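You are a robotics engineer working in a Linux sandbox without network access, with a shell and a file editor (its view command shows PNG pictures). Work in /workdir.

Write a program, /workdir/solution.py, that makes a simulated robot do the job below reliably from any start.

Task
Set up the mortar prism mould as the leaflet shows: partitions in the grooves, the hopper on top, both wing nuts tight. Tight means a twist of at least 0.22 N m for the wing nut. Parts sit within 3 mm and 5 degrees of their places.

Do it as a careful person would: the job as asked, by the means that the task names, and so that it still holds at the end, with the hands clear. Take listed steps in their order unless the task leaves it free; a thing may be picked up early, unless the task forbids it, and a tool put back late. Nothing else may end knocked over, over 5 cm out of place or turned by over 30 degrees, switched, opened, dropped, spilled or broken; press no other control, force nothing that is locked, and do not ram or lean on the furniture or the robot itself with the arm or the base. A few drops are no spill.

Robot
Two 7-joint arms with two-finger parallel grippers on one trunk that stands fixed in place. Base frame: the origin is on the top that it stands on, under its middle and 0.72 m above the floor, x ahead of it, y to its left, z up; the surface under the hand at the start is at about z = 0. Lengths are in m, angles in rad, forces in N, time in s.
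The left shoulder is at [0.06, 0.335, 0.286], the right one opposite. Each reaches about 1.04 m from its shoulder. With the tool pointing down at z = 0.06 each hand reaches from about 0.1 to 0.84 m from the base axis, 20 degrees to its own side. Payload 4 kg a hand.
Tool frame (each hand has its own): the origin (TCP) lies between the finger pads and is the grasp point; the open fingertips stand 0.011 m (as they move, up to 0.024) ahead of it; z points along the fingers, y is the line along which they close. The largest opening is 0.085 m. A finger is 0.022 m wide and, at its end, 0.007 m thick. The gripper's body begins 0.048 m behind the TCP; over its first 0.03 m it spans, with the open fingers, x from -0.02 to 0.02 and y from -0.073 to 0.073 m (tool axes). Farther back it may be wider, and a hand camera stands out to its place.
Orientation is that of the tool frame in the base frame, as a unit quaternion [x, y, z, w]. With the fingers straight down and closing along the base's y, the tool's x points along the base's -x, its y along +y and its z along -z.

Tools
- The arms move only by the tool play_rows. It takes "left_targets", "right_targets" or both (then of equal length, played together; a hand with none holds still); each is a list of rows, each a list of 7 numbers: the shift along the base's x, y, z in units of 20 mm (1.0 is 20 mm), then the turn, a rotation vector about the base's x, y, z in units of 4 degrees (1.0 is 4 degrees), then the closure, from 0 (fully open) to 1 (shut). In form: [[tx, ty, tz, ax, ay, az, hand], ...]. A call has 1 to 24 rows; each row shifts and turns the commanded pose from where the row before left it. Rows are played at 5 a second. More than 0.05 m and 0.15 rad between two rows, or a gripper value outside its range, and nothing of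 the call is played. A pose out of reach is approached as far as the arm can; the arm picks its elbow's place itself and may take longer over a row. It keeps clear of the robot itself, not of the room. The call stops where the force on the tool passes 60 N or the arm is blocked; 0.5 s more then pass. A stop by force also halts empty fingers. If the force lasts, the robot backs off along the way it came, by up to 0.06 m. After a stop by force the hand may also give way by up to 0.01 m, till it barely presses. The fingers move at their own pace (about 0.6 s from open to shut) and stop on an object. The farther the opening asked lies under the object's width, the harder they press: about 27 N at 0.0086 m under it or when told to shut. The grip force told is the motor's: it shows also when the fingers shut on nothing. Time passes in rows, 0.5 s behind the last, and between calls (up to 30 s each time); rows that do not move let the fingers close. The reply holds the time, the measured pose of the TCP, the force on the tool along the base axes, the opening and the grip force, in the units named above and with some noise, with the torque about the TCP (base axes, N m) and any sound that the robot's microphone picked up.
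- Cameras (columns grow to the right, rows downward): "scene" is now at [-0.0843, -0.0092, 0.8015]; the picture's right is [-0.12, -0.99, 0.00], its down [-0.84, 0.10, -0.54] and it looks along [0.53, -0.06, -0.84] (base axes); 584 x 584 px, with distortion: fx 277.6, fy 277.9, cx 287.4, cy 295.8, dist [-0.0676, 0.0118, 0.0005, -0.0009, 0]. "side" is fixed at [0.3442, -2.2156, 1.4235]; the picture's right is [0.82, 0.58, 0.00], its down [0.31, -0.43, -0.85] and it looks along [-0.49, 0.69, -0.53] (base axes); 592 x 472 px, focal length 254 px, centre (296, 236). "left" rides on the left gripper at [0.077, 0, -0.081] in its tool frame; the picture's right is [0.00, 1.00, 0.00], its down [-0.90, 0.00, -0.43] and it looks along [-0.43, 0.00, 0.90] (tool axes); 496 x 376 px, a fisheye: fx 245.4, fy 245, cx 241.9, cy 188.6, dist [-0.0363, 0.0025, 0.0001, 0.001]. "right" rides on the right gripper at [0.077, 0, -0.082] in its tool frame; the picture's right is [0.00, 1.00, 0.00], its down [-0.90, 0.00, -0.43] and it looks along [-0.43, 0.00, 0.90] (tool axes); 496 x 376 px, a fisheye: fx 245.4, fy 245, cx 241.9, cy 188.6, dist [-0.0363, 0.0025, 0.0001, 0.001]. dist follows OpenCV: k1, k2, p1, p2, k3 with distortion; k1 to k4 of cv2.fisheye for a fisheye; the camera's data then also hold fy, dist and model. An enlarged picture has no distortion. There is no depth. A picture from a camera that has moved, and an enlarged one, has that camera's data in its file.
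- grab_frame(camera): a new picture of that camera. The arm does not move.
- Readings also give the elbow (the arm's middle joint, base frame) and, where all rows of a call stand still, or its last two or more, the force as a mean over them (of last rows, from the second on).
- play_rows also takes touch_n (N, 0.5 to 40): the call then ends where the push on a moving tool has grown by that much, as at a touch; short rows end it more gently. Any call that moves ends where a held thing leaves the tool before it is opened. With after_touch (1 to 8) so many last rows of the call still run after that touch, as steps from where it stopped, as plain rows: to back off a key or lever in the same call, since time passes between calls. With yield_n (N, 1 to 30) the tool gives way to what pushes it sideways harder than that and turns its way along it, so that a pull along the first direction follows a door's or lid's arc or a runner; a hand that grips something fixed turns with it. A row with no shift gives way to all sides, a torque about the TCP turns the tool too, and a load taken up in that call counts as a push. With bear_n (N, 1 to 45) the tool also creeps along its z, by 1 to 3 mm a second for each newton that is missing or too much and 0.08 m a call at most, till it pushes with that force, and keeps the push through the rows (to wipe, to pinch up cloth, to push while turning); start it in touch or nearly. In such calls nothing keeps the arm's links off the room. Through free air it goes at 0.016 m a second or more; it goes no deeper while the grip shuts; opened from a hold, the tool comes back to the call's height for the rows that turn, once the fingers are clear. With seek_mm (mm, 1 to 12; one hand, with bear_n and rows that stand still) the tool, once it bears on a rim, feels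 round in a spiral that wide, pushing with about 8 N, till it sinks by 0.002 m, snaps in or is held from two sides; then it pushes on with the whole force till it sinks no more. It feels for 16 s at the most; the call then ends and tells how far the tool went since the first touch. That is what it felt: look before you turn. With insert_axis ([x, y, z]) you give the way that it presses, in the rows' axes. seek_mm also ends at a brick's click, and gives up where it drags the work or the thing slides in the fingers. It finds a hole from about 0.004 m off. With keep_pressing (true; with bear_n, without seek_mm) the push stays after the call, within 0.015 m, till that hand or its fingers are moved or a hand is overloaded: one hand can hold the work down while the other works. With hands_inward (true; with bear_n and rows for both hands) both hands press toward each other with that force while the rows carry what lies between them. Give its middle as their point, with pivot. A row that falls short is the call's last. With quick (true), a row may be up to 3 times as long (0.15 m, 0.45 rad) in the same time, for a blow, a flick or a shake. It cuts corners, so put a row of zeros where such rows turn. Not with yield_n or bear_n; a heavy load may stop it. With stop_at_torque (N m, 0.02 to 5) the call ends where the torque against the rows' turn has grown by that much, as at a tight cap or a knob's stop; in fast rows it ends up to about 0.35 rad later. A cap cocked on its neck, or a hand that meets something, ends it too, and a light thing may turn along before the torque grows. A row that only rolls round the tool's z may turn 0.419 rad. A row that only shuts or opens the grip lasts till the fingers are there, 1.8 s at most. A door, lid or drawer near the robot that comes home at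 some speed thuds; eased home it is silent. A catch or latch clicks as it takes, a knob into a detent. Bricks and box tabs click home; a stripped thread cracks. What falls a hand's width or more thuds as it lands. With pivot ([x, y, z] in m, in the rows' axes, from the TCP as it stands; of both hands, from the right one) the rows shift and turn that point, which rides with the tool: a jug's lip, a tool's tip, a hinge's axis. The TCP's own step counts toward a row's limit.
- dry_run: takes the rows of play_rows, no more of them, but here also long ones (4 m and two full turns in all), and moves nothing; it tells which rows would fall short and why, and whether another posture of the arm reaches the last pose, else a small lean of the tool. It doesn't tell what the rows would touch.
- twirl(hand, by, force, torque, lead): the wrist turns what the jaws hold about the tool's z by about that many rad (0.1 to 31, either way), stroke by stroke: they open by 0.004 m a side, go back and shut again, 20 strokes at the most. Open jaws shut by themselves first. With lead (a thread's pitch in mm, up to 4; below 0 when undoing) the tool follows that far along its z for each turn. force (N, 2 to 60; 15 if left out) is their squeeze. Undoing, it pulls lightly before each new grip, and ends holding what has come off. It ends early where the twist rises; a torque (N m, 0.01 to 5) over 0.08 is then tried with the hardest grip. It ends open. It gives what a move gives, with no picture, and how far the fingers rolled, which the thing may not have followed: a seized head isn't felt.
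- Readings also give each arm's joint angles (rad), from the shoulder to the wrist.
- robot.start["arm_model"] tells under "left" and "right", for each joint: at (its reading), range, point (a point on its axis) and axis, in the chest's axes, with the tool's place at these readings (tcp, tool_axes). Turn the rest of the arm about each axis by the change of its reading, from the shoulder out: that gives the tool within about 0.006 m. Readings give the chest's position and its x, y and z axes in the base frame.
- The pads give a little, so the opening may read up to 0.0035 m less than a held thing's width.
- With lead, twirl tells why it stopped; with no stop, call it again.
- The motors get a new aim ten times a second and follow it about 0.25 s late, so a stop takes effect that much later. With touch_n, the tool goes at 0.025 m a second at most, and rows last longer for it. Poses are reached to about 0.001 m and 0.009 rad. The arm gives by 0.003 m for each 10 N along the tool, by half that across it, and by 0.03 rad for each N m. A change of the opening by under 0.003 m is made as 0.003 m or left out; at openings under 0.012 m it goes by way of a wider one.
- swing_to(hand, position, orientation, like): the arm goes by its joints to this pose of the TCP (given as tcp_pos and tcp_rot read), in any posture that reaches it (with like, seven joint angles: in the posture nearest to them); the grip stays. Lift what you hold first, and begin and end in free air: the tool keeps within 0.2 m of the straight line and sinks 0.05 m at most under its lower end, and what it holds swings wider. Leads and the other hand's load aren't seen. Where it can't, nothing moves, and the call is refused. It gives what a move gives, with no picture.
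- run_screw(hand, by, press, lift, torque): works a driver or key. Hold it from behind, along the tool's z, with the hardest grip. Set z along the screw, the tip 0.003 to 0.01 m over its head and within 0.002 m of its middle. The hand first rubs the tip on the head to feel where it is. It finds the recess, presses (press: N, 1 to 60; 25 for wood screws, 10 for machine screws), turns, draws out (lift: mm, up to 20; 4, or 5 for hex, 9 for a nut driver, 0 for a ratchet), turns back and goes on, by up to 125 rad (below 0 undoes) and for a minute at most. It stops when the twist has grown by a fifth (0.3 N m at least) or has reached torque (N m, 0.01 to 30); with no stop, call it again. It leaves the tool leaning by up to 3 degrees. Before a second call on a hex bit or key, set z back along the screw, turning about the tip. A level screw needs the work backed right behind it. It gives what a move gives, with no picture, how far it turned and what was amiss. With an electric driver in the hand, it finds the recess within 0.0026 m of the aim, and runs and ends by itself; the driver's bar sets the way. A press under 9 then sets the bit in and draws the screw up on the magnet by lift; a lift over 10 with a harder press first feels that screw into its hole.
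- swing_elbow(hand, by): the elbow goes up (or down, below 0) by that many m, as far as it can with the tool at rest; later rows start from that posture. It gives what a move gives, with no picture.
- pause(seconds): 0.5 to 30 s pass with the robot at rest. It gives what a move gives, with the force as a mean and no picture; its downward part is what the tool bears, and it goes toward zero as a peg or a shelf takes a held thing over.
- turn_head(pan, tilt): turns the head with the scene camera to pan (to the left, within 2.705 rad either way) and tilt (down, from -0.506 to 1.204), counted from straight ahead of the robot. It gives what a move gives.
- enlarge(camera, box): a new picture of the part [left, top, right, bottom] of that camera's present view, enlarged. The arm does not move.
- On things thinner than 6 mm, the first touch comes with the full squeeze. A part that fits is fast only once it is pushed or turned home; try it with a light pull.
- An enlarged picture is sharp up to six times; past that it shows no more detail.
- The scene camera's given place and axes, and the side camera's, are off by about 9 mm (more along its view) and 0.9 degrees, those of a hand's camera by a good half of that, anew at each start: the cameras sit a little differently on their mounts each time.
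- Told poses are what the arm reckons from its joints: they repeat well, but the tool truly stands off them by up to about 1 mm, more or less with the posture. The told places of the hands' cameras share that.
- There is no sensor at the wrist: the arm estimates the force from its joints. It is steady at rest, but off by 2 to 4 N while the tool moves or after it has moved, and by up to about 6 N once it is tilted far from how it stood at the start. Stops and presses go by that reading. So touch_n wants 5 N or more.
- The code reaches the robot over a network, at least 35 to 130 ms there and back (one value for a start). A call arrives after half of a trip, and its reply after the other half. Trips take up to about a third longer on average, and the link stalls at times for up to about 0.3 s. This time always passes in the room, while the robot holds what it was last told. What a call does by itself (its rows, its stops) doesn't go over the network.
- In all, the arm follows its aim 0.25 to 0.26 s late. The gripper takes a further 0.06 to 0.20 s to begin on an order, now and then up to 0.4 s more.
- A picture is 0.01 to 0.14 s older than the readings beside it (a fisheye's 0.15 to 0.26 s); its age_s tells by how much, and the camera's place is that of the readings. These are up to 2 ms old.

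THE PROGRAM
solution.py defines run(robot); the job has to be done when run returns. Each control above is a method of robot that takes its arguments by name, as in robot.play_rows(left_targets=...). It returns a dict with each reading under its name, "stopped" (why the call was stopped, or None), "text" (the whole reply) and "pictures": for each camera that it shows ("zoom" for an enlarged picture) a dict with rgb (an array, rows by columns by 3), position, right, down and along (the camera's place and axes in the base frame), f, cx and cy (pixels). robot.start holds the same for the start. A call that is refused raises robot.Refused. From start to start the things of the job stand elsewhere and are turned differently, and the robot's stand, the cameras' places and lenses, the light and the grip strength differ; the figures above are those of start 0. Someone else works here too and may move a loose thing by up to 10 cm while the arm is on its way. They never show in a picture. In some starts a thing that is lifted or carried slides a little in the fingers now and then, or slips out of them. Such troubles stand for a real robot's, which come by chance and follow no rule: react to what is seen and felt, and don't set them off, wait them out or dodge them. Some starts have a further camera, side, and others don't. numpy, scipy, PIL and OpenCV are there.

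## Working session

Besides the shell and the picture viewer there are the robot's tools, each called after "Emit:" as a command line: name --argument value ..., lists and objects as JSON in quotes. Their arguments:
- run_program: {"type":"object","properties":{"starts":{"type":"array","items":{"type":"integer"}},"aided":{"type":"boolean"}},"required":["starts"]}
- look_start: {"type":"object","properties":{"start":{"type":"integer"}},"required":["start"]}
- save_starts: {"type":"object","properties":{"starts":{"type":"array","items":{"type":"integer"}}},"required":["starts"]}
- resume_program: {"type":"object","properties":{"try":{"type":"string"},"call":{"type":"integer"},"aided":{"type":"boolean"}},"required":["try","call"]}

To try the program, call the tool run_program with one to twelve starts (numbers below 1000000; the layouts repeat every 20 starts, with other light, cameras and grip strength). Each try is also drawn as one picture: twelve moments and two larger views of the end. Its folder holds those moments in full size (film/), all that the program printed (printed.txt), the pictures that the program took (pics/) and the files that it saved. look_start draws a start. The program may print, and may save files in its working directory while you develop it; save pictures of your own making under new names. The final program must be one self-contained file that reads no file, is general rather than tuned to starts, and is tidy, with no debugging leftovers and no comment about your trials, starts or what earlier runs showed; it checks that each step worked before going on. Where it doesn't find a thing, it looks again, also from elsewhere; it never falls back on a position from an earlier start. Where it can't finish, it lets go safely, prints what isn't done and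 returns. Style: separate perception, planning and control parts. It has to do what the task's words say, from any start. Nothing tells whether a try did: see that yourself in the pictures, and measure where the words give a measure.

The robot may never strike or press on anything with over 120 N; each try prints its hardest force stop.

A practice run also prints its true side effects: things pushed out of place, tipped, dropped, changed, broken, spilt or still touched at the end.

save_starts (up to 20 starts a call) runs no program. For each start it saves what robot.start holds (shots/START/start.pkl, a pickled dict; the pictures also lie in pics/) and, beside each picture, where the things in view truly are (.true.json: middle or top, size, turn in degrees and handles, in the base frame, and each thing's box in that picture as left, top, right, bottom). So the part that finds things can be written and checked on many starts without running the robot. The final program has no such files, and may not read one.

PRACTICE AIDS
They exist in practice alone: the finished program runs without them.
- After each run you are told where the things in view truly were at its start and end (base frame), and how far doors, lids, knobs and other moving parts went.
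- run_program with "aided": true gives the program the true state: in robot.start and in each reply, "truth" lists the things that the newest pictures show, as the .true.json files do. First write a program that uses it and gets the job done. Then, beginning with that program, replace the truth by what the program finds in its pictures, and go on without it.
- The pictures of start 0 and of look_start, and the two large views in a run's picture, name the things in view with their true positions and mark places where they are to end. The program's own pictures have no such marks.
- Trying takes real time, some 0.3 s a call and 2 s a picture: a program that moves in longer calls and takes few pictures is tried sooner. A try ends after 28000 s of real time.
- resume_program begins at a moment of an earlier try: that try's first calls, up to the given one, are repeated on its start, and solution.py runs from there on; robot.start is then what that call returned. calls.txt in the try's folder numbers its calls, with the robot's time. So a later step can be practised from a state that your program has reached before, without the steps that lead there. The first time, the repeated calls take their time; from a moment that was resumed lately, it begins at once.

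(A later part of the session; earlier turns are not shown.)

Emit:
run_program --starts '[1,9,14,16]'

```text
start 1: the program crashed; ended at 24 s after 7 calls; force stops 0; side effects: none; picture: runs/027_start1/film.png
truly, at the start (base frame, m): partition plate middle [0.288, 0.318, 0.025], turned 0.0 degrees; partition plate middle [0.221, 0.254, 0.025], turned -14.0 degrees; partition plate middle [0.223, 0.391, 0.02], turned -163.0 degrees; partition plate middle [0.419, 0.209, 0.023], turned -16.0 degrees; grooved end plate middle [0.288, 0.142, 0.025], turned -90.0 degrees; grooved end plate middle [0.288, 0.098, 0.025], turned -90.0 degrees; filling hopper middle [0.356, -0.428, 0.014], turned 176.0 degrees; clamp sleeve middle [0.41, 0.149, 0.013], turned 68.0 degrees; clamp sleeve middle [0.456, 0.129, 0.013], turned -154.0 degrees; wing nut middle [0.432, 0.003, 0.009], turned 96.0 degrees; wing nut middle [0.439, -0.069, 0.009], turned -108.0 degrees; leaflet middle [0.597, -0.042, 0.133], turned -90.0 degrees
truly, at the end (base frame, m): partition plate middle [0.288, 0.318, 0.025], turned 0.0 degrees; partition plate middle [0.221, 0.254, 0.025], turned -14.0 degrees; partition plate middle [0.223, 0.391, 0.02], turned -163.0 degrees; partition plate middle [0.419, 0.209, 0.023], turned -16.0 degrees; grooved end plate middle [0.288, 0.142, 0.025], turned -90.0 degrees; grooved end plate middle [0.288, 0.098, 0.025], turned -90.0 degrees; filling hopper middle [0.356, -0.428, 0.014], turned 176.0 degrees; clamp sleeve middle [0.41, 0.149, 0.013], turned 68.0 degrees; clamp sleeve middle [0.456, 0.129, 0.013], turned -154.0 degrees; wing nut middle [0.432, 0.003, 0.009], turned 96.0 degrees; wing nut middle [0.439, -0.069, 0.009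], turned -108.0 degrees; steel roller middle [0.245, -0.555, 0.021], turned -90.0 degrees; steel roller middle [0.245, -0.617, 0.021], turned -90.0 degrees; steel roller middle [0.401, -0.555, 0.021], turned -90.0 degrees; steel roller middle [0.401, -0.617, 0.021], turned -90.0 degrees; steel roller middle [0.245, -0.679, 0.021], turned -90.0 degrees
Traceback (most recent call last):
  File "solution.py", line 1408, in run
    vs=c.survey()
  File "solution.py", line 1376, in survey
    views.append(arm.look_around())
                 ~~~~~~~~~~~~~~~^^
  File "solution.py", line 1294, in look_around
    return self.view(self.link.call("grab_frame", camera=self.side)["pictures"][self.side])
                     ~~~~~~~~~~~~~~^^^^^^^^^^^^^^^^^^^^^^^^^^^^^^^^
  File "solution.py", line 1392, in call
    r=_call(self,name,**k); NOW['t']=r['time_s']
                                     ~^^^^^^^^^^
KeyError: 'time_s'

start 9: the program crashed; ended at 6 s after 5 calls; force stops 0; side effects: none; picture: runs/027_start9/film.png
truly, at the start (base frame, m): partition plate middle [0.356, 0.265, 0.02], turned -3.0 degrees; partition plate middle [0.481, 0.451, 0.023], turned -171.0 degrees; partition plate middle [0.372, 0.569, 0.008], turned 38.0 degrees; partition plate middle [0.338, 0.386, 0.025], turned 0.0 degrees; grooved end plate middle [0.338, 0.342, 0.025], turned -90.0 degrees; grooved end plate middle [0.338, 0.298, 0.025], turned -90.0 degrees; filling hopper middle [0.249, -0.144, 0.014], turned 4.0 degrees; clamp sleeve middle [0.5, 0.268, 0.013], turned 171.0 degrees; clamp sleeve middle [0.467, 0.204, 0.013], turned 18.0 degrees; wing nut middle [0.477, -0.17, 0.009], turned 171.0 degrees; wing nut middle [0.474, 0.071, 0.009], turned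 175.0 degrees; leaflet middle [0.632, 0.168, 0.133], turned -91.0 degrees
truly, at the end (base frame, m): partition plate middle [0.356, 0.265, 0.02], turned -3.0 degrees; partition plate middle [0.481, 0.451, 0.023], turned -171.0 degrees; partition plate middle [0.372, 0.569, 0.008], turned 38.0 degrees; partition plate middle [0.338, 0.386, 0.025], turned 0.0 degrees; grooved end plate middle [0.338, 0.342, 0.025], turned -90.0 degrees; grooved end plate middle [0.338, 0.298, 0.025], turned -90.0 degrees; filling hopper middle [0.249, -0.144, 0.014], turned 4.0 degrees; clamp sleeve middle [0.5, 0.268, 0.013], turned 171.0 degrees; clamp sleeve middle [0.467, 0.204, 0.013], turned 18.0 degrees; wing nut middle [0.477, -0.17, 0.009], turned 171.0 degrees; wing nut middle [0.474, 0.071, 0.009], turned 175.0 degrees; steel roller middle [0.295, -0.355, 0.021], turned -90.0 degrees; steel roller middle [0.451, -0.355, 0.021], turned -90.0 degrees; steel roller middle [0.295, -0.417, 0.021], turned -90.0 degrees; steel roller middle [0.451, -0.417, 0.021], turned -90.0 degrees; steel roller middle [0.295, -0.479, 0.021], turned -90.0 degrees
Traceback (most recent call last):
  File "solution.py", line 1408, in run
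    vs=c.survey()
  File "solution.py", line 1376, in survey
    views.append(arm.look_around())
                 ~~~~~~~~~~~~~~~^^
  File "solution.py", line 1294, in look_around
    return self.view(self.link.call("grab_frame", camera=self.side)["pictures"][self.side])
                     ~~~~~~~~~~~~~~^^^^^^^^^^^^^^^^^^^^^^^^^^^^^^^^
  File "solution.py", line 1392, in call
    r=_call(self,name,**k); NOW['t']=r['time_s']
                                     ~^^^^^^^^^^
KeyError: 'time_s'

start 14: the program crashed; ended at 15 s after 6 calls; force stops 0; side effects: none; picture: runs/027_start14/film.png
truly, at the start (base frame, m): partition plate middle [0.17, 0.35, 0.02], turned 81.0 degrees; partition plate middle [0.441, 0.496, 0.02], turned 13.0 degrees; partition plate middle [0.338, 0.33, 0.025], turned 0.0 degrees; partition plate middle [0.337, 0.285, 0.025], turned 0.0 degrees; grooved end plate middle [0.338, 0.242, 0.025], turned -90.0 degrees; grooved end plate middle [0.338, 0.198, 0.025], turned -90.0 degrees; filling hopper middle [0.318, -0.323, 0.014], turned 170.0 degrees; clamp sleeve middle [0.564, 0.381, 0.013], turned 4.0 degrees; clamp sleeve middle [0.488, -0.012, 0.013], turned -177.0 degrees; wing nut middle [0.502, 0.288, 0.009], turned 166.0 degrees; wing nut middle [0.465, 0.087, 0.009], turned -165.0 degrees; leaflet middle [0.642, 0.05, 0.133], turned -90.0 degrees
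truly, at the end (base frame, m): partition plate middle [0.17, 0.35, 0.02], turned 81.0 degrees; partition plate middle [0.441, 0.496, 0.02], turned 13.0 degrees; partition plate middle [0.338, 0.33, 0.025], turned 0.0 degrees; partition plate middle [0.337, 0.285, 0.025], turned 0.0 degrees; grooved end plate middle [0.338, 0.242, 0.025], turned -90.0 degrees; grooved end plate middle [0.338, 0.198, 0.025], turned -90.0 degrees; filling hopper middle [0.318, -0.323, 0.014], turned 170.0 degrees; clamp sleeve middle [0.564, 0.381, 0.013], turned 4.0 degrees; clamp sleeve middle [0.488, -0.012, 0.013], turned -177.0 degrees; wing nut middle [0.502, 0.288, 0.009], turned 166.0 degrees; wing nut middle [0.465, 0.087, 0.009], turned -165.0 degrees; steel roller middle [0.295, -0.455, 0.021], turned -90.0 degrees; steel roller middle [0.295, -0.517, 0.021], turned -90.0 degrees; steel roller middle [0.451, -0.455, 0.021], turned -90.0 degrees; steel roller middle [0.451, -0.517, 0.021], turned -90.0 degrees; steel roller middle [0.295, -0.579, 0.021], turned -90.0 degrees
Traceback (most recent call last):
  File "solution.py", line 1408, in run
    vs=c.survey()
  File "solution.py", line 1376, in survey
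    views.append(arm.look_around())
                 ~~~~~~~~~~~~~~~^^
  File "solution.py", line 1294, in look_around
    return self.view(self.link.call("grab_frame", camera=self.side)["pictures"][self.side])
                     ~~~~~~~~~~~~~~^^^^^^^^^^^^^^^^^^^^^^^^^^^^^^^^
  File "solution.py", line 1392, in call
    r=_call(self,name,**k); NOW['t']=r['time_s']
                                     ~^^^^^^^^^^
KeyError: 'time_s'

start 16: the program crashed; ended at 24 s after 7 calls; force stops 0; side effects: none; picture: runs/027_start16/film.png
truly, at the start (base frame, m): partition plate middle [0.448, 0.221, 0.02], turned 86.0 degrees; partition plate middle [0.338, 0.274, 0.025], turned 0.0 degrees; partition plate middle [0.338, 0.23, 0.025], turned 0.0 degrees; partition plate middle [0.338, 0.186, 0.025], turned 0.0 degrees; grooved end plate middle [0.297, 0.396, 0.02], turned -67.0 degrees; grooved end plate middle [0.338, 0.098, 0.025], turned -90.0 degrees; filling hopper middle [0.277, -0.342, 0.014], turned -4.0 degrees; clamp sleeve middle [0.508, 0.132, 0.013], turned -16.0 degrees; clamp sleeve middle [0.464, -0.066, 0.013], turned -103.0 degrees; wing nut middle [0.516, 0.028, 0.009], turned 78.0 degrees; wing nut middle [0.455, -0.13, 0.009], turned 67.0 degrees; leaflet middle [0.647, -0.042, 0.133], turned -90.0 degrees
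truly, at the end (base frame, m): partition plate middle [0.448, 0.221, 0.02], turned 86.0 degrees; partition plate middle [0.338, 0.274, 0.025], turned 0.0 degrees; partition plate middle [0.338, 0.23, 0.025], turned 0.0 degrees; partition plate middle [0.338, 0.186, 0.025], turned 0.0 degrees; grooved end plate middle [0.297, 0.396, 0.02], turned -67.0 degrees; grooved end plate middle [0.338, 0.098, 0.025], turned -90.0 degrees; filling hopper middle [0.277, -0.342, 0.014], turned -4.0 degrees; clamp sleeve middle [0.508, 0.132, 0.013], turned -16.0 degrees; clamp sleeve middle [0.464, -0.066, 0.013], turned -103.0 degrees; wing nut middle [0.516, 0.028, 0.009], turned 78.0 degrees; wing nut middle [0.455, -0.13, 0.009], turned 67.0 degrees; steel roller middle [0.295, -0.555, 0.021], turned -90.0 degrees; steel roller middle [0.451, -0.555, 0.021], turned -90.0 degrees; steel roller middle [0.295, -0.617, 0.021], turned -90.0 degrees; steel roller middle [0.451, -0.617, 0.021], turned -90.0 degrees; steel roller middle [0.295, -0.679, 0.021], turned -90.0 degrees
Traceback (most recent call last):
  File "solution.py", line 1408, in run
    vs=c.survey()
  File "solution.py", line 1376, in survey
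    views.append(arm.look_around())
                 ~~~~~~~~~~~~~~~^^
  File "solution.py", line 1294, in look_around
    return self.view(self.link.call("grab_frame", camera=self.side)["pictures"][self.side])
                     ~~~~~~~~~~~~~~^^^^^^^^^^^^^^^^^^^^^^^^^^^^^^^^
  File "solution.py", line 1392, in call
    r=_call(self,name,**k); NOW['t']=r['time_s']
                                     ~^^^^^^^^^^
KeyError: 'time_s'
```

```bash
cd /workdir; ls -d runs/* | tail -4; cat runs/027*/log.txt; grep -h "cal\|SWING\|!" runs/02[89]*/log.txt runs/030*/log.txt; ls -l --time-style=full-iso runs/02[7-9]*/log.txt runs/030*/log.txt
```

```text
runs/027_start1
runs/027_start14
runs/027_start16
runs/027_start9
   0    0.0 base [273.61 -92.65   0.     0.     0.     0.  ]
   2   11.4   go left [0.2732 0.3087 0.2797] yaw 165 tilt 0 n 47  [-0.6 -0.2 -0.5  2.1 -0.1  1.2 -2.8]
   5   23.0   go right [ 0.2736 -0.4729  0.2793] yaw -165 tilt 0 n 47  [-0.6 -0.1  0.   2.  -0.   1.2 -2.3]
   0    0.0 base [314.43   9.58   0.     0.     0.     0.  ]
   1    2.2   go left [0.3143 0.4093 0.2794] yaw 150 tilt 0 n 6  [ 0.9 -0.2  1.   2.   0.2  1.2 -2.5]
   4   13.9   go right [ 0.3142 -0.3705  0.2794] yaw -165 tilt 0 n 47  [-0.  -0.1  0.1  2.   0.   1.2 -2.7]
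   0    0.0 base [330.34 -84.99   0.     0.     0.     0.  ]
   2   11.4   go left [0.3315 0.3151 0.2799] yaw 165 tilt 0 n 47  [-0.1 -0.  -0.2  2.  -0.   1.2 -2.9]
   5   23.1   go right [ 0.3306 -0.4641  0.2801] yaw -165 tilt 0 n 47  [-0.4  0.   0.1  1.9 -0.   1.2 -2.4]
   0    0.0 base [334.78 119.26   0.     0.     0.     0.  ]
   1    1.8   go left [0.3346 0.5191 0.2803] yaw 180 tilt 0 n 4  [ 0.   0.1  0.7  1.9 -0.1  1.2 -2.4]
   3    4.9   go right [ 0.335  -0.2605  0.2801] yaw 180 tilt 0 n 8  [ 0.4 -0.   0.2  2.   0.   1.2  2.9]
-rw-r--r-- 1 agent agent 272 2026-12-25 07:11:42.283415198 +0000 runs/027_start1/log.txt
-rw-r--r-- 1 agent agent 271 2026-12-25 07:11:35.646816364 +0000 runs/027_start14/log.txt
-rw-r--r-- 1 agent agent 272 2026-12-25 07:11:45.661980407 +0000 runs/027_start16/log.txt
-rw-r--r-- 1 agent agent 269 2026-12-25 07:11:30.779977044 +0000 runs/027_start9/log.txtgrep: runs/02[89]*/log.txt: No such file or directory
grep: runs/030*/log.txt: No such file or directory
ls: cannot access 'runs/030*/log.txt': No such file or directory
```

```bash
cd /workdir/dev; ls -la . src; wc -l src/*.py *.py; cat build.sh
```

```text
.:
total 128
drwxr-xr-x 3 agent agent 4096 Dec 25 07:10 .
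drwxr-xr-x 8 agent agent 4096 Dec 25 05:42 ..
-rwxr-xr-x 1 agent agent  114 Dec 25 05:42 build.sh
-rw-r--r-- 1 agent agent  474 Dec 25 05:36 cal0.pkl
-rw-r--r-- 1 agent agent  474 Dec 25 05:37 cal1.pkl
-rw-r--r-- 1 agent agent 2095 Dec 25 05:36 dimfit.py
-rw-r--r-- 1 agent agent 1532 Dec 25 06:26 dv.py
-rw-r--r-- 1 agent agent 1165 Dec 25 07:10 hooks.py
-rw-r--r-- 1 agent agent 6457 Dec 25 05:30 kin.py
-rw-r--r-- 1 agent agent 1487 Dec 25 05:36 m1.py
-rw-r--r-- 1 agent agent 1850 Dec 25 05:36 m2.py
-rw-r--r-- 1 agent agent 2067 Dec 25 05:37 m3.py
-rw-r--r-- 1 agent agent  773 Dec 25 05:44 m4.py
-rw-r--r-- 1 agent agent 1033 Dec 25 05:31 p1.py
-rw-r--r-- 1 agent agent 2517 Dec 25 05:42 p2.py
-rw-r--r-- 1 agent agent 3786 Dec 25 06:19 p3.py
-rw-r--r-- 1 agent agent  763 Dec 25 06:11 p4.py
-rw-r--r-- 1 agent agent 2730 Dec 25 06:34 p5.py
-rw-r--r-- 1 agent agent 3846 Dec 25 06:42 p6.py
-rw-r--r-- 1 agent agent 4588 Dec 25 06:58 p7.py
-rw-r--r-- 1 agent agent  501 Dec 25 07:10 p8.py
-rw-r--r-- 1 agent agent 1923 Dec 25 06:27 plib.py
-rw-r--r-- 1 agent agent 2207 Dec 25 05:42 probe0.py
-rw-r--r-- 1 agent agent 2327 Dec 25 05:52 probe2.py
-rw-r--r-- 1 agent agent 3321 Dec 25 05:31 probe_lib.py
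-rw-r--r-- 1 agent agent  763 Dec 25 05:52 show.py
drwxr-xr-x 2 agent agent 4096 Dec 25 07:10 src
-rw-r--r-- 1 agent agent  681 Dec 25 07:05 t1.py
-rw-r--r-- 1 agent agent 2033 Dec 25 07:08 t2.py
-rw-r--r-- 1 agent agent 1599 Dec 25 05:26 util.py

src:
total 96
drwxr-xr-x 2 agent agent  4096 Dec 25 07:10 .
drwxr-xr-x 3 agent agent  4096 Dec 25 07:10 ..
-rw-r--r-- 1 agent agent  2236 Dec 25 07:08 a_geom.py
-rw-r--r-- 1 agent agent  6803 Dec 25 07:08 b_solids.py
-rw-r--r-- 1 agent agent  4014 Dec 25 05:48 c_gripper.py
-rw-r--r-- 1 agent agent  7079 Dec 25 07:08 d_parts.py
-rw-r--r-- 1 agent agent 10168 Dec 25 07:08 e_view.py
-rw-r--r-- 1 agent agent  1584 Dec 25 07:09 f_colour.py
-rw-r--r-- 1 agent agent  8879 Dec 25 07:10 g_find.py
-rw-r--r-- 1 agent agent  4442 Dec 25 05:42 p_kin.py
-rw-r--r-- 1 agent agent  9256 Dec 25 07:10 q_route.py
-rw-r--r-- 1 agent agent   413 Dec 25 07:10 r_scene.py
-rw-r--r-- 1 agent agent  5001 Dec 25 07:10 t_control.py
-rw-r--r-- 1 agent agent  3457 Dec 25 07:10 v_survey.py
    94 src/a_geom.py
   155 src/b_solids.py
    89 src/c_gripper.py
   147 src/d_parts.py
   203 src/e_view.py
    27 src/f_colour.py
   171 src/g_find.py
    90 src/p_kin.py
   191 src/q_route.py
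    14 src/r_scene.py
   125 src/t_control.py
    75 src/v_survey.py
    34 dimfit.py
    26 dv.py
    20 hooks.py
   178 kin.py
    24 m1.py
    25 m2.py
    25 m3.py
    15 m4.py
    22 p1.py
    40 p2.py
    58 p3.py
    15 p4.py
    36 p5.py
    46 p6.py
    59 p7.py
     9 p8.py
    27 plib.py
     4 probe0.py
    31 probe2.py
    57 probe_lib.py
    13 show.py
     9 t1.py
    29 t2.py
    33 util.py
  2216 total
#!/bin/bash
cd /workdir/dev; cat src/[a-y]_*.py "$@" > ../solution.py; python3 -m py_compile ../solution.py; date
```

```bash
cd /workdir/dev/src; cat a_geom.py b_solids.py c_gripper.py d_parts.py
```

```text
import functools
import itertools

import cv2
import numpy as np
from scipy import ndimage
from scipy.optimize import least_squares
from scipy.spatial.transform import Rotation

# ======================================================================
# Geometry: poses are 4 x 4 matrices, lengths in m, angles in rad
# ======================================================================

MM = 0.001
DEG = np.pi / 180
X, Y, Z = np.eye(3)


def unit(v):
    v = np.asarray(v, float)
    return v / np.maximum(np.linalg.norm(v, axis=-1, keepdims=True), 1e-12)


def wrap(angle, period=2 * np.pi):
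    return (angle + period / 2) % period - period / 2


def pose(position=(0, 0, 0), rotation=None):
    T = np.eye(4)
    T[:3, 3] = position
    if rotation is not None:
        T[:3, :3] = rotation
    return T


def shift(x=0.0, y=0.0, z=0.0):
    return pose((x, y, z))


def turn(axis, angle):
    return pose(rotation=Rotation.from_rotvec(unit(axis) * angle).as_matrix())


def flat_pose(x, y, z, yaw):
    return shift(x, y, z) @ turn(Z, yaw)


def small_motion(six):
    """The pose for a shift and a rotation vector."""
    return pose(six[:3], Rotation.from_rotvec(six[3:6]).as_matrix())


def inverse(T):
    return pose(-T[:3, :3].T @ T[:3, 3], T[:3, :3].T)


def apply(T, points):
    return np.asarray(points, float) @ T[:3, :3].T + T[:3, 3]


def moved(T, by):
    """T shifted along the base axes."""
    return pose(by) @ T


def rotation_between(A, B):
    """The rotation vector, in base axes, that turns pose A into pose B."""
    return Rotation.from_matrix(B[:3, :3] @ A[:3, :3].T).as_rotvec()


def distance(A, B):
    return float(np.linalg.norm(A[:3, 3] - B[:3, 3]))


def angle_between(A, B):
    return float(np.linalg.norm(rotation_between(A, B)))


def blend(A, B, share):
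    R = Rotation.from_rotvec(share * rotation_between(A, B)).as_matrix() @ A[:3, :3]
    return pose(A[:3, 3] + share * (B[:3, 3] - A[:3, 3]), R)


def yaw_of(T):
    return float(np.arctan2(T[1, 0], T[0, 0]))


def tilt_of(T):
    """The angle between the pose's z and the vertical."""
    return float(np.arccos(np.clip(T[2, 2], -1, 1)))


# The tool pointing down, with its camera on the side of the base's +x.
DOWN = turn(X, np.pi)


class Solids:
    """A set of boxes and upright cylinders, each with its own pose."""

    def __init__(self, poses=(), halves=(), rounds=()):
        self.poses = np.array(poses, float).reshape(-1, 4, 4)
        self.halves = np.array(halves, float).reshape(-1, 3)
        self.rounds = np.array(rounds, bool)

    def __add__(self, other):
        return Solids(np.concatenate([self.poses, other.poses]),
                      np.concatenate([self.halves, other.halves]),
                      np.concatenate([self.rounds, other.rounds]))

    def __len__(self):
        return len(self.poses)

    def at(self, T):
        return Solids(T @ self.poses, self.halves, self.rounds)

    def grown(self, by):
        return Solids(self.poses, self.halves + by, self.rounds)

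    def only(self, keep):
        return Solids(self.poses[keep], self.halves[keep], self.rounds[keep])

    def corners(self):
        """Sixteen points round each solid, whose hull is the solid."""
        a = np.arange(8) * np.pi / 4 + np.pi / 8
        ring = np.array([(x, y, z) for z in (-1, 1) for x, y in 1.04 * np.stack([np.cos(a), np.sin(a)], axis=1)])
        local = np.where(self.rounds[:, None, None], ring, np.sign(ring)) * self.halves[:, None]
        return local @ self.poses[:, :3, :3].transpose(0, 2, 1) + self.poses[:, None, :3, 3]

    def _local(self, points):
        return (points[None] - self.poses[:, None, :3, 3]) @ self.poses[:, :3, :3]

    def gaps(self, points):
        """Signed distances, one row for each solid and one column for each point."""
        local = np.abs(self._local(points))
        over = local - self.halves[:, None]
        if self.rounds.any():
            radial = np.hypot(local[self.rounds, :, 0], local[self.rounds, :, 1])
            over[self.rounds, :, 0] = radial - self.halves[self.rounds, :1]
            over[self.rounds, :, 1] = -1.0
        a, b, c = over[..., 0], over[..., 1], over[..., 2]
        outside = np.sqrt(np.maximum(a, 0) ** 2 + np.maximum(b, 0) ** 2 + np.maximum(c, 0) ** 2)
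        return outside + np.minimum(np.maximum(np.maximum(a, b), c), 0)

    def hide(self, points, eye):
        """Which points lie behind a solid, seen from the eye."""
        if not len(self):
            return np.zeros(len(points), bool)
        start = self._local(eye[None])
        way = self._local(points) - start
        way = np.where(np.abs(way) < 1e-9, 1e-9, way)
        a, b = (-self.halves[:, None] - start) / way, (self.halves[:, None] - start) / way
        enter, leave = np.minimum(a, b).max(axis=2), np.maximum(a, b).min(axis=2)
        if self.rounds.any():
            s, w = start[self.rounds, :, :2], way[self.rounds, :, :2]
            square = (w * w).sum(2)
            middle = -(s * w).sum(2) / square
            rest = middle ** 2 - ((s * s).sum(2) - self.halves[self.rounds, :1] ** 2) / square
            half = np.where(rest > 0, np.sqrt(np.abs(rest)), -1.0)
            enter[self.rounds] = np.maximum(enter[self.rounds], middle - half)
            leave[self.rounds] = np.minimum(leave[self.rounds], middle + half)
        return ((enter < leave) & (enter < 1) & (leave > 0)).any(axis=0)


def box(x0, x1, y0, y1, z0, z1):
    low, high = np.sort([[x0, y0, z0], [x1, y1, z1]], axis=0)
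    return Solids([pose((low + high) / 2)], [(high - low) / 2], [False])


def cylinder(x, y, radius, z0, z1):
    return Solids([shift(x, y, (z0 + z1) / 2)], [(radius, radius, abs(z1 - z0) / 2)], [True])


def union(solids):
    return sum(solids, Solids())


class Shape:
    """A rigid thing: its solids, and the edges by which it is seen.

    An edge point is a row of place, tangent, outward direction and weight.
    """

    def __init__(self, solids):
        self.solids, self.rows, self.shafts = solids, np.empty((0, 10)), []

    @property
    def points(self):
        return self.rows[:, :3]

    @staticmethod
    def _rows(points, tangents, outward, weight):
        return np.hstack([points, np.broadcast_to(tangents, points.shape),
                          np.broadcast_to(outward, points.shape), np.full((len(points), 1), weight)])

    def line(self, a, b, step=3 * MM, weight=1.0, outward=(0, 0, 0)):
        a, b = np.array(a, float), np.array(b, float)
        n = max(3, round(np.linalg.norm(b - a) / step))
        points = a + np.linspace(1, n, n)[:, None] / (n + 1) * (b - a)
        self.rows = np.vstack([self.rows, self._rows(points, unit(b - a), outward, weight)])

    def outline(self, corners, step=3 * MM, weight=1.0):
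        """A level polygon, anticlockwise round the material."""
        for a, b in zip(corners, corners[1:] + corners[:1]):
            self.line(a, b, step, weight, np.cross(unit(np.subtract(b, a)), Z))

    def rectangle(self, x0, x1, y0, y1, z, step=3 * MM, weight=1.0):
        self.outline([(x0, y0, z), (x1, y0, z), (x1, y1, z), (x0, y1, z)], step, weight)

    def circle(self, x, y, radius, z, n=16, weight=1.0, facing=1):
        a = np.arange(n) * 2 * np.pi / n
        out = np.stack([np.cos(a), np.sin(a), 0 * a], axis=1)
        ring = self._rows((x, y, z) + radius * out, np.cross(Z, out), facing * out, weight)
        self.rows = np.vstack([self.rows, ring])

    def hole(self, x, y, radius, z, n=16, weight=1.0):
        self.circle(x, y, radius, z, n, weight, facing=-1)

    def shaft(self, x, y, radius, z0, z1, n=8, weight=1.0):
        """The two outlines of an upright cylinder, which depend on the viewpoint."""
        self.shafts.append((np.array([x, y, 0.0]), radius, np.linspace(z0, z1, n + 2)[1:-1], weight))

    def edges(self, eye):
        """The edge points for an eye in the shape's own frame."""
        rows = [self.rows]
        for foot, radius, heights, weight in self.shafts:
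            away = np.hypot(*(eye - foot)[:2])
            if away > 1.5 * radius:
                bearing = np.arctan2(eye[1] - foot[1], eye[0] - foot[0])
                for a in bearing + np.array([-1, 1]) * np.arccos(radius / away):
                    out = np.array([np.cos(a), np.sin(a), 0])
                    rows.append(self._rows(foot + radius * out + heights[:, None] * Z, Z, out, weight))
        return np.vstack(rows)


class Group:
    """Several shapes that are fitted as one rigid thing."""

    def __init__(self, members):
        self.members = members
        self.solids = union(shape.solids.at(T) for shape, T in members)
        self.points = np.vstack([apply(T, shape.points) for shape, T in members])

    def edges(self, eye):
        placed = []
        for shape, T in self.members:
            rows = shape.edges(apply(inverse(T), eye))
            placed.append(np.hstack([apply(T, rows[:, :3]), rows[:, 3:6] @ T[:3, :3].T,
                                     rows[:, 6:9] @ T[:3, :3].T, rows[:, 9:]]))
        return np.vstack(placed)


# ======================================================================
# The gripper, in its tool frame
# ======================================================================

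FULL_OPENING = 0.085
PAD_LENGTH, PAD_HALF_WIDTH, PAD_THICKNESS = 0.0375, 0.011, 0.0075


def finger_joints(opening):
    """(y, z) of the joints of one finger's linkage: inner, pad, outer, elbow and drive."""
    inner, drive = np.array([0.0132, -0.0775]), np.array([0.0306, -0.0835])
    lean = np.arcsin((opening / 2 + PAD_THICKNESS - inner[0]) / 0.0575)
    pad = inner + 0.0575 * np.array([np.sin(lean), np.cos(lean)])
    swing = 0.570 - lean
    elbow = drive + 0.0318 * np.array([np.cos(swing), np.sin(swing)])
    return inner, pad, pad + (0.018, -0.0065), elbow, drive


def tip_ahead(opening):
    """How far the fingertips stand ahead of the TCP."""
    return finger_joints(opening)[1][1] + 0.0445


def gripper_solids(opening):
    """The fingers and the palm, as they hide things from the hand's camera."""
    inner, pad, outer, elbow, drive = finger_joints(opening)
    tip, near = tip_ahead(opening), opening / 2

    def link(a, b, half_width):
        length = np.linalg.norm(b - a) / 2 + 0.007
        slope = turn(X, np.arctan2(b[1] - a[1], b[0] - a[0]))
        return box(-half_width, half_width, -length, length, -0.007, 0.007).at(shift(0, *(a + b) / 2) @ slope)

    finger = union([box(-PAD_HALF_WIDTH, PAD_HALF_WIDTH, near, near + PAD_THICKNESS, tip - PAD_LENGTH, tip),
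                    box(-0.011, 0.011, near, near + 0.014, pad[1], tip - 0.015),
                    link(inner, pad, 0.0195), link(pad, outer, 0.0135),
                    link(outer, elbow, 0.0135), link(elbow, drive, 0.0135)])
    return finger + finger.at(turn(Z, np.pi)) + box(-0.0375, 0.0375, -0.043, 0.043, -0.14, -0.066)


class Spheres:
    """A moving body as a cloud of spheres, for clearance checks."""

    def __init__(self, centres=(), radii=()):
        self.centres = np.array(centres, float).reshape(-1, 3)
        self.radii = np.zeros(len(self.centres)) + radii

    def __add__(self, other):
        return Spheres(np.vstack([self.centres, other.centres]), np.concatenate([self.radii, other.radii]))

    def at(self, T):
        return Spheres(apply(T, self.centres), self.radii)


def lattice(xs, ys, zs):
    return np.array(list(itertools.product(xs, ys, zs)))


def gripper_spheres(opening):
    """The whole hand: fingers, palm and camera."""
    inner, pad, outer, elbow, drive = finger_joints(opening)
    tip, near, r = tip_ahead(opening), opening / 2, PAD_THICKNESS / 2

    def link(a, b, half_width, n):
        xs = np.linspace(0.007 - half_width, half_width - 0.007, 2 + (half_width > 0.015))
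        return Spheres([(x, y, z) for y, z in np.linspace(a, b, n) for x in xs], 0.0072)

    finger = (Spheres(lattice(np.linspace(-0.0075, 0.0075, 4), [near + r], tip - np.linspace(r, 0.034, 6)), r)
              + Spheres(lattice([-0.011, 0, 0.011], [near, near + PAD_THICKNESS], [tip]), 0.0)
              + link((near + 0.007, tip - 0.022), pad, 0.012, 3) + link(inner, pad, 0.0195, 5)
              + link(outer, elbow, 0.0135, 5) + link(elbow, drive, 0.0135, 3))
    palm = (Spheres(lattice([-0.02, 0.02], [-0.025, 0, 0.025], [-0.083]), 0.02)
            + Spheres(lattice([0], [0], [-0.105, -0.13]), 0.043))
    camera = (Spheres(lattice([0.055, 0.08], [-0.015, 0.015], [-0.095]), 0.02)
              + Spheres(lattice([0.058], [-0.026, 0, 0.026], [-0.153]), 0.026)
              + Spheres(lattice([-0.04], [0], [-0.115]), 0.022))
    return finger + finger.at(turn(Z, np.pi)) + palm + camera


def covering_spheres(solids, step=0.02):
    """Spheres that roughly cover the solids."""
    cover = Spheres()
    for T, half in zip(solids.poses, solids.halves):
        counts = np.ceil(2 * half / step).astype(int)
        ticks = [(np.arange(n) + 0.5) * 2 * h / n - h for h, n in zip(half, counts)]
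        cover += Spheres(apply(T, lattice(*ticks)), np.linalg.norm(half / counts))
    return cover


# ======================================================================
# The parts of the kit
# ======================================================================

BASE_HALF, BASE_TOP = (0.100, 0.145), 0.012
PIN_X, PIN_Y, PIN_TOP = 0.050, 0.087, 0.0263
STUD_Y, STUD_TOP, COLLAR_TOP = 0.128, 0.095, 0.0512
PLATE_HEIGHT = 0.040
LEAFLET_LEAN = 22 * DEG
GROOVES, GROOVE_WIDTH, GROOVE_DEPTH = (-0.075, -0.025, 0.025, 0.075), 0.0114, 0.0036
HOPPER_HEIGHT, EAR_THICKNESS = 0.028, 0.006
SLEEVE_HEIGHT, SLEEVE_RADIUS = 0.026, 0.011
HUB_HEIGHT, HUB_RADIUS, NUT_HEIGHT, NUT_SPAN = 0.013, 0.009, 0.025, 0.042
WING = [(0.009, 0.003), (0.0138, 0.0043), (0.021, 0.015), (0.0205, 0.023), (0.0155, 0.025), (0.009, 0.0135)]


def base_shape():
    """The base plate. Origin: on the table under its middle; the studs lie along y."""
    hx, hy = BASE_HALF
    shape = Shape(box(-hx, hx, -hy, hy, 0, BASE_TOP - 0.5 * MM))
    shape.rectangle(-hx + 0.6 * MM, hx - 0.6 * MM, -hy + 0.6 * MM, hy - 0.6 * MM, BASE_TOP, 5 * MM, 0.4)
    for b in (-1, 1):
        y = b * STUD_Y
        shape.solids += cylinder(0, y, 0.008, 0, COLLAR_TOP) + cylinder(0, y, 0.004, 0, STUD_TOP - MM)
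        shape.circle(0, y, 0.0031, STUD_TOP, 12)
        shape.circle(0, y, 0.008, COLLAR_TOP, 24)
        shape.shaft(0, y, 0.004, COLLAR_TOP, STUD_TOP, 12)
        shape.shaft(0, y, 0.008, BASE_TOP, COLLAR_TOP, 6, 0.5)
        for a in (-1, 1):
            shape.solids += cylinder(a * PIN_X, b * PIN_Y, 0.003, 0, PIN_TOP - 2 * MM)
            shape.circle(a * PIN_X, b * PIN_Y, 0.0017, PIN_TOP, 12)
            shape.circle(a * 0.085, b * 0.130, 0.00335, 0.0145, 16)
            shape.hole(a * 0.085, b * 0.130, 0.0016, 0.0145, 8)
    return shape


def plate_shape(length, thickness, grooved):
    """A plate. Origin: its middle; x runs along it, z up, and any grooves face +y."""
    hx, hy, hz = length / 2, thickness / 2, PLATE_HEIGHT / 2
    corners = [(-hx, hy), (-hx, -hy), (hx, -hy), (hx, hy)]
    solids = box(-hx, hx, -hy, hy - grooved * GROOVE_DEPTH, -hz, hz)
    if grooved:
        for x in GROOVES[::-1]:
            a, b = x + GROOVE_WIDTH / 2, x - GROOVE_WIDTH / 2
            solids += box(corners[-1][0], a, 0, hy, -hz, hz)
            corners += [(a, hy), (a, hy - GROOVE_DEPTH), (b, hy - GROOVE_DEPTH), (b, hy)]
        solids += box(corners[-1][0], -hx, 0, hy, -hz, hz)
    shape = Shape(solids)
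    for z in (-hz, hz):
        shape.outline([(x, y, z) for x, y in corners], 2.5 * MM)
        for x in (-PIN_X, PIN_X) if grooved else ():
            shape.hole(x, 0, 0.0034, z, 20)
    for x, y in corners:
        shape.line((x, y, -hz), (x, y, hz), 5 * MM, 0.6)
    shape.half = np.array([hx, hy, hz])
    return shape


def hopper_shape():
    """The hopper. Origin: the middle of its underside; the ears lie along x."""
    top, ear = HOPPER_HEIGHT, EAR_THICKNESS
    shape = Shape(union(box(a * 0.080, a * 0.086, -0.076, 0.076, 0, top)
                        + box(-0.086, 0.086, a * 0.070, a * 0.076, 0, top)
                        + box(-0.086, 0.086, a * 0.022, a * 0.028, 0, top)
                        + box(a * 0.086, a * 0.142, -0.014, 0.014, 0, ear) for a in (-1, 1)))
    shape.rectangle(-0.086, 0.086, -0.076, 0.076, top - 0.3 * MM, 5 * MM)
    for y0, y1 in ((-0.070, -0.028), (-0.022, 0.022), (0.028, 0.070)):
        shape.rectangle(0.080, -0.080, y0, y1, top - 0.3 * MM, 5 * MM)
    for a in (-1, 1):
        for b in (-1, 1):
            shape.line((a * 0.086, b * 0.0138, ear), (a * 0.142, b * 0.0138, ear))
        shape.line((a * 0.1418, -0.014, ear), (a * 0.1418, 0.014, ear))
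        shape.hole(a * STUD_Y, 0, 0.005, ear, 20)
    return shape


def sleeve_shape():
    """A sleeve. Origin: its middle; z is its axis."""
    half = SLEEVE_HEIGHT / 2
    shape = Shape(cylinder(0, 0, SLEEVE_RADIUS, -half, half))
    for z in (-half, half):
        shape.circle(0, 0, SLEEVE_RADIUS - 0.1 * MM, z, 40)
        shape.hole(0, 0, 0.0056, z, 20, 0.5)
    shape.shaft(0, 0, SLEEVE_RADIUS, -half, half, 10)
    return shape


def nut_shape():
    """A wing nut. Origin: the middle of its underside; z is its axis, the wings lie along x."""
    wing = (box(-0.0035, 0.0035, -0.0022, 0.0022, -0.0095, 0.0095).at(shift(0.0145, 0, 0.014) @ turn(Y, 0.54))
            + box(0.016, 0.0205, -0.0022, 0.0022, 0.015, 0.023))
    shape = Shape(cylinder(0, 0, HUB_RADIUS, 0, HUB_HEIGHT) + wing + wing.at(turn(Z, np.pi)))
    for z in (0, HUB_HEIGHT):
        shape.circle(0, 0, HUB_RADIUS - 0.1 * MM, z, 32)
        shape.hole(0, 0, 0.005, z, 20, 0.7)
    shape.shaft(0, 0, HUB_RADIUS, 0, HUB_HEIGHT, 6)
    for a, y in itertools.product((-1, 1), (-0.0017, 0.0017)):
        for (x0, z0), (x1, z1) in zip(WING, WING[1:]):
            shape.line((a * x0, y, z0), (a * x1, y, z1), 1.5 * MM, 0.7)
    return shape


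class Rest:
    """One way in which a part lies on the bench.

    `lay` is the part's pose in a level frame at `height`; the look repeats after the yaw `period`;
    `play` is how far it may be off this way of lying: in height, and in tilt about x and y.
    """

    def __init__(self, name, shape, lay, height, period, play):
        self.name, self.lay, self.height, self.period, self.play = name, lay, height, period, play
        self.shape = Group([(shape, lay)])


class Kind:
    """A kind of part: how many there are, its colour, its shape and the ways it can lie."""

    def __init__(self, name, count, colour, shape, rests):
        self.name, self.count, self.colour, self.shape = name, count, colour, shape
        self.rests = [Rest(label, shape, *details) for label, *details in rests]
        self.spheres = covering_spheres(shape.solids, 0.01)


def plate_kind(name, count, length, thickness, grooved):
    period = 2 * np.pi if grooved else np.pi
    rests = [("upright", np.eye(4), PLATE_HEIGHT / 2 + 3 * MM, period, (5 * MM, 0.03, 0.02)),
             ("flat", turn(X, np.pi / 2), thickness / 2 + MM, np.pi, (4 * MM, 0.08, 0.03))]
    rests += [("flat", turn(X, -np.pi / 2), *rests[1][2:])] * grooved
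    return Kind(name, count, None, plate_shape(length, thickness, grooved), rests)


LEVEL = (0.3 * MM, 0.003, 0.003)
ON_SIDE = turn(X, np.pi / 2)
BASE = Kind("base", 1, "red", base_shape(), [("upright", np.eye(4), 0, np.pi, (0.1 * MM, 1e-4, 1e-4))])
END_PLATE = plate_kind("end plate", 2, 0.180, 0.014, True)
PARTITION = plate_kind("partition", 4, 0.166, 0.010, False)
HOPPER = Kind("hopper", 1, "green", hopper_shape(), [("upright", np.eye(4), 0, np.pi, (2 * MM, 0.02, 0.01))])
SLEEVE = Kind("sleeve", 2, "black", sleeve_shape(), [
    ("upright", np.eye(4), SLEEVE_HEIGHT / 2, 0, LEVEL), ("lying", ON_SIDE, SLEEVE_RADIUS, np.pi, LEVEL)])
NUT = Kind("wing nut", 2, "gold", nut_shape(), [
    ("upright", shift(0, 0, -0.01), 0.01, np.pi, LEVEL),
    *[("lying", turn(Y, roll) @ ON_SIDE @ shift(0, 0, -0.011), HUB_RADIUS, 2 * np.pi, (0.3 * MM, 0.003, 0.15))
      for roll in (0, -0.3, 0.3)],
    ("on its wings", turn(X, 2.09) @ shift(0, 0, -0.011), 0.0088, 2 * np.pi, (0.5 * MM, 0.03, 0.01))])
PARTS = (END_PLATE, PARTITION, HOPPER, SLEEVE, NUT)
```

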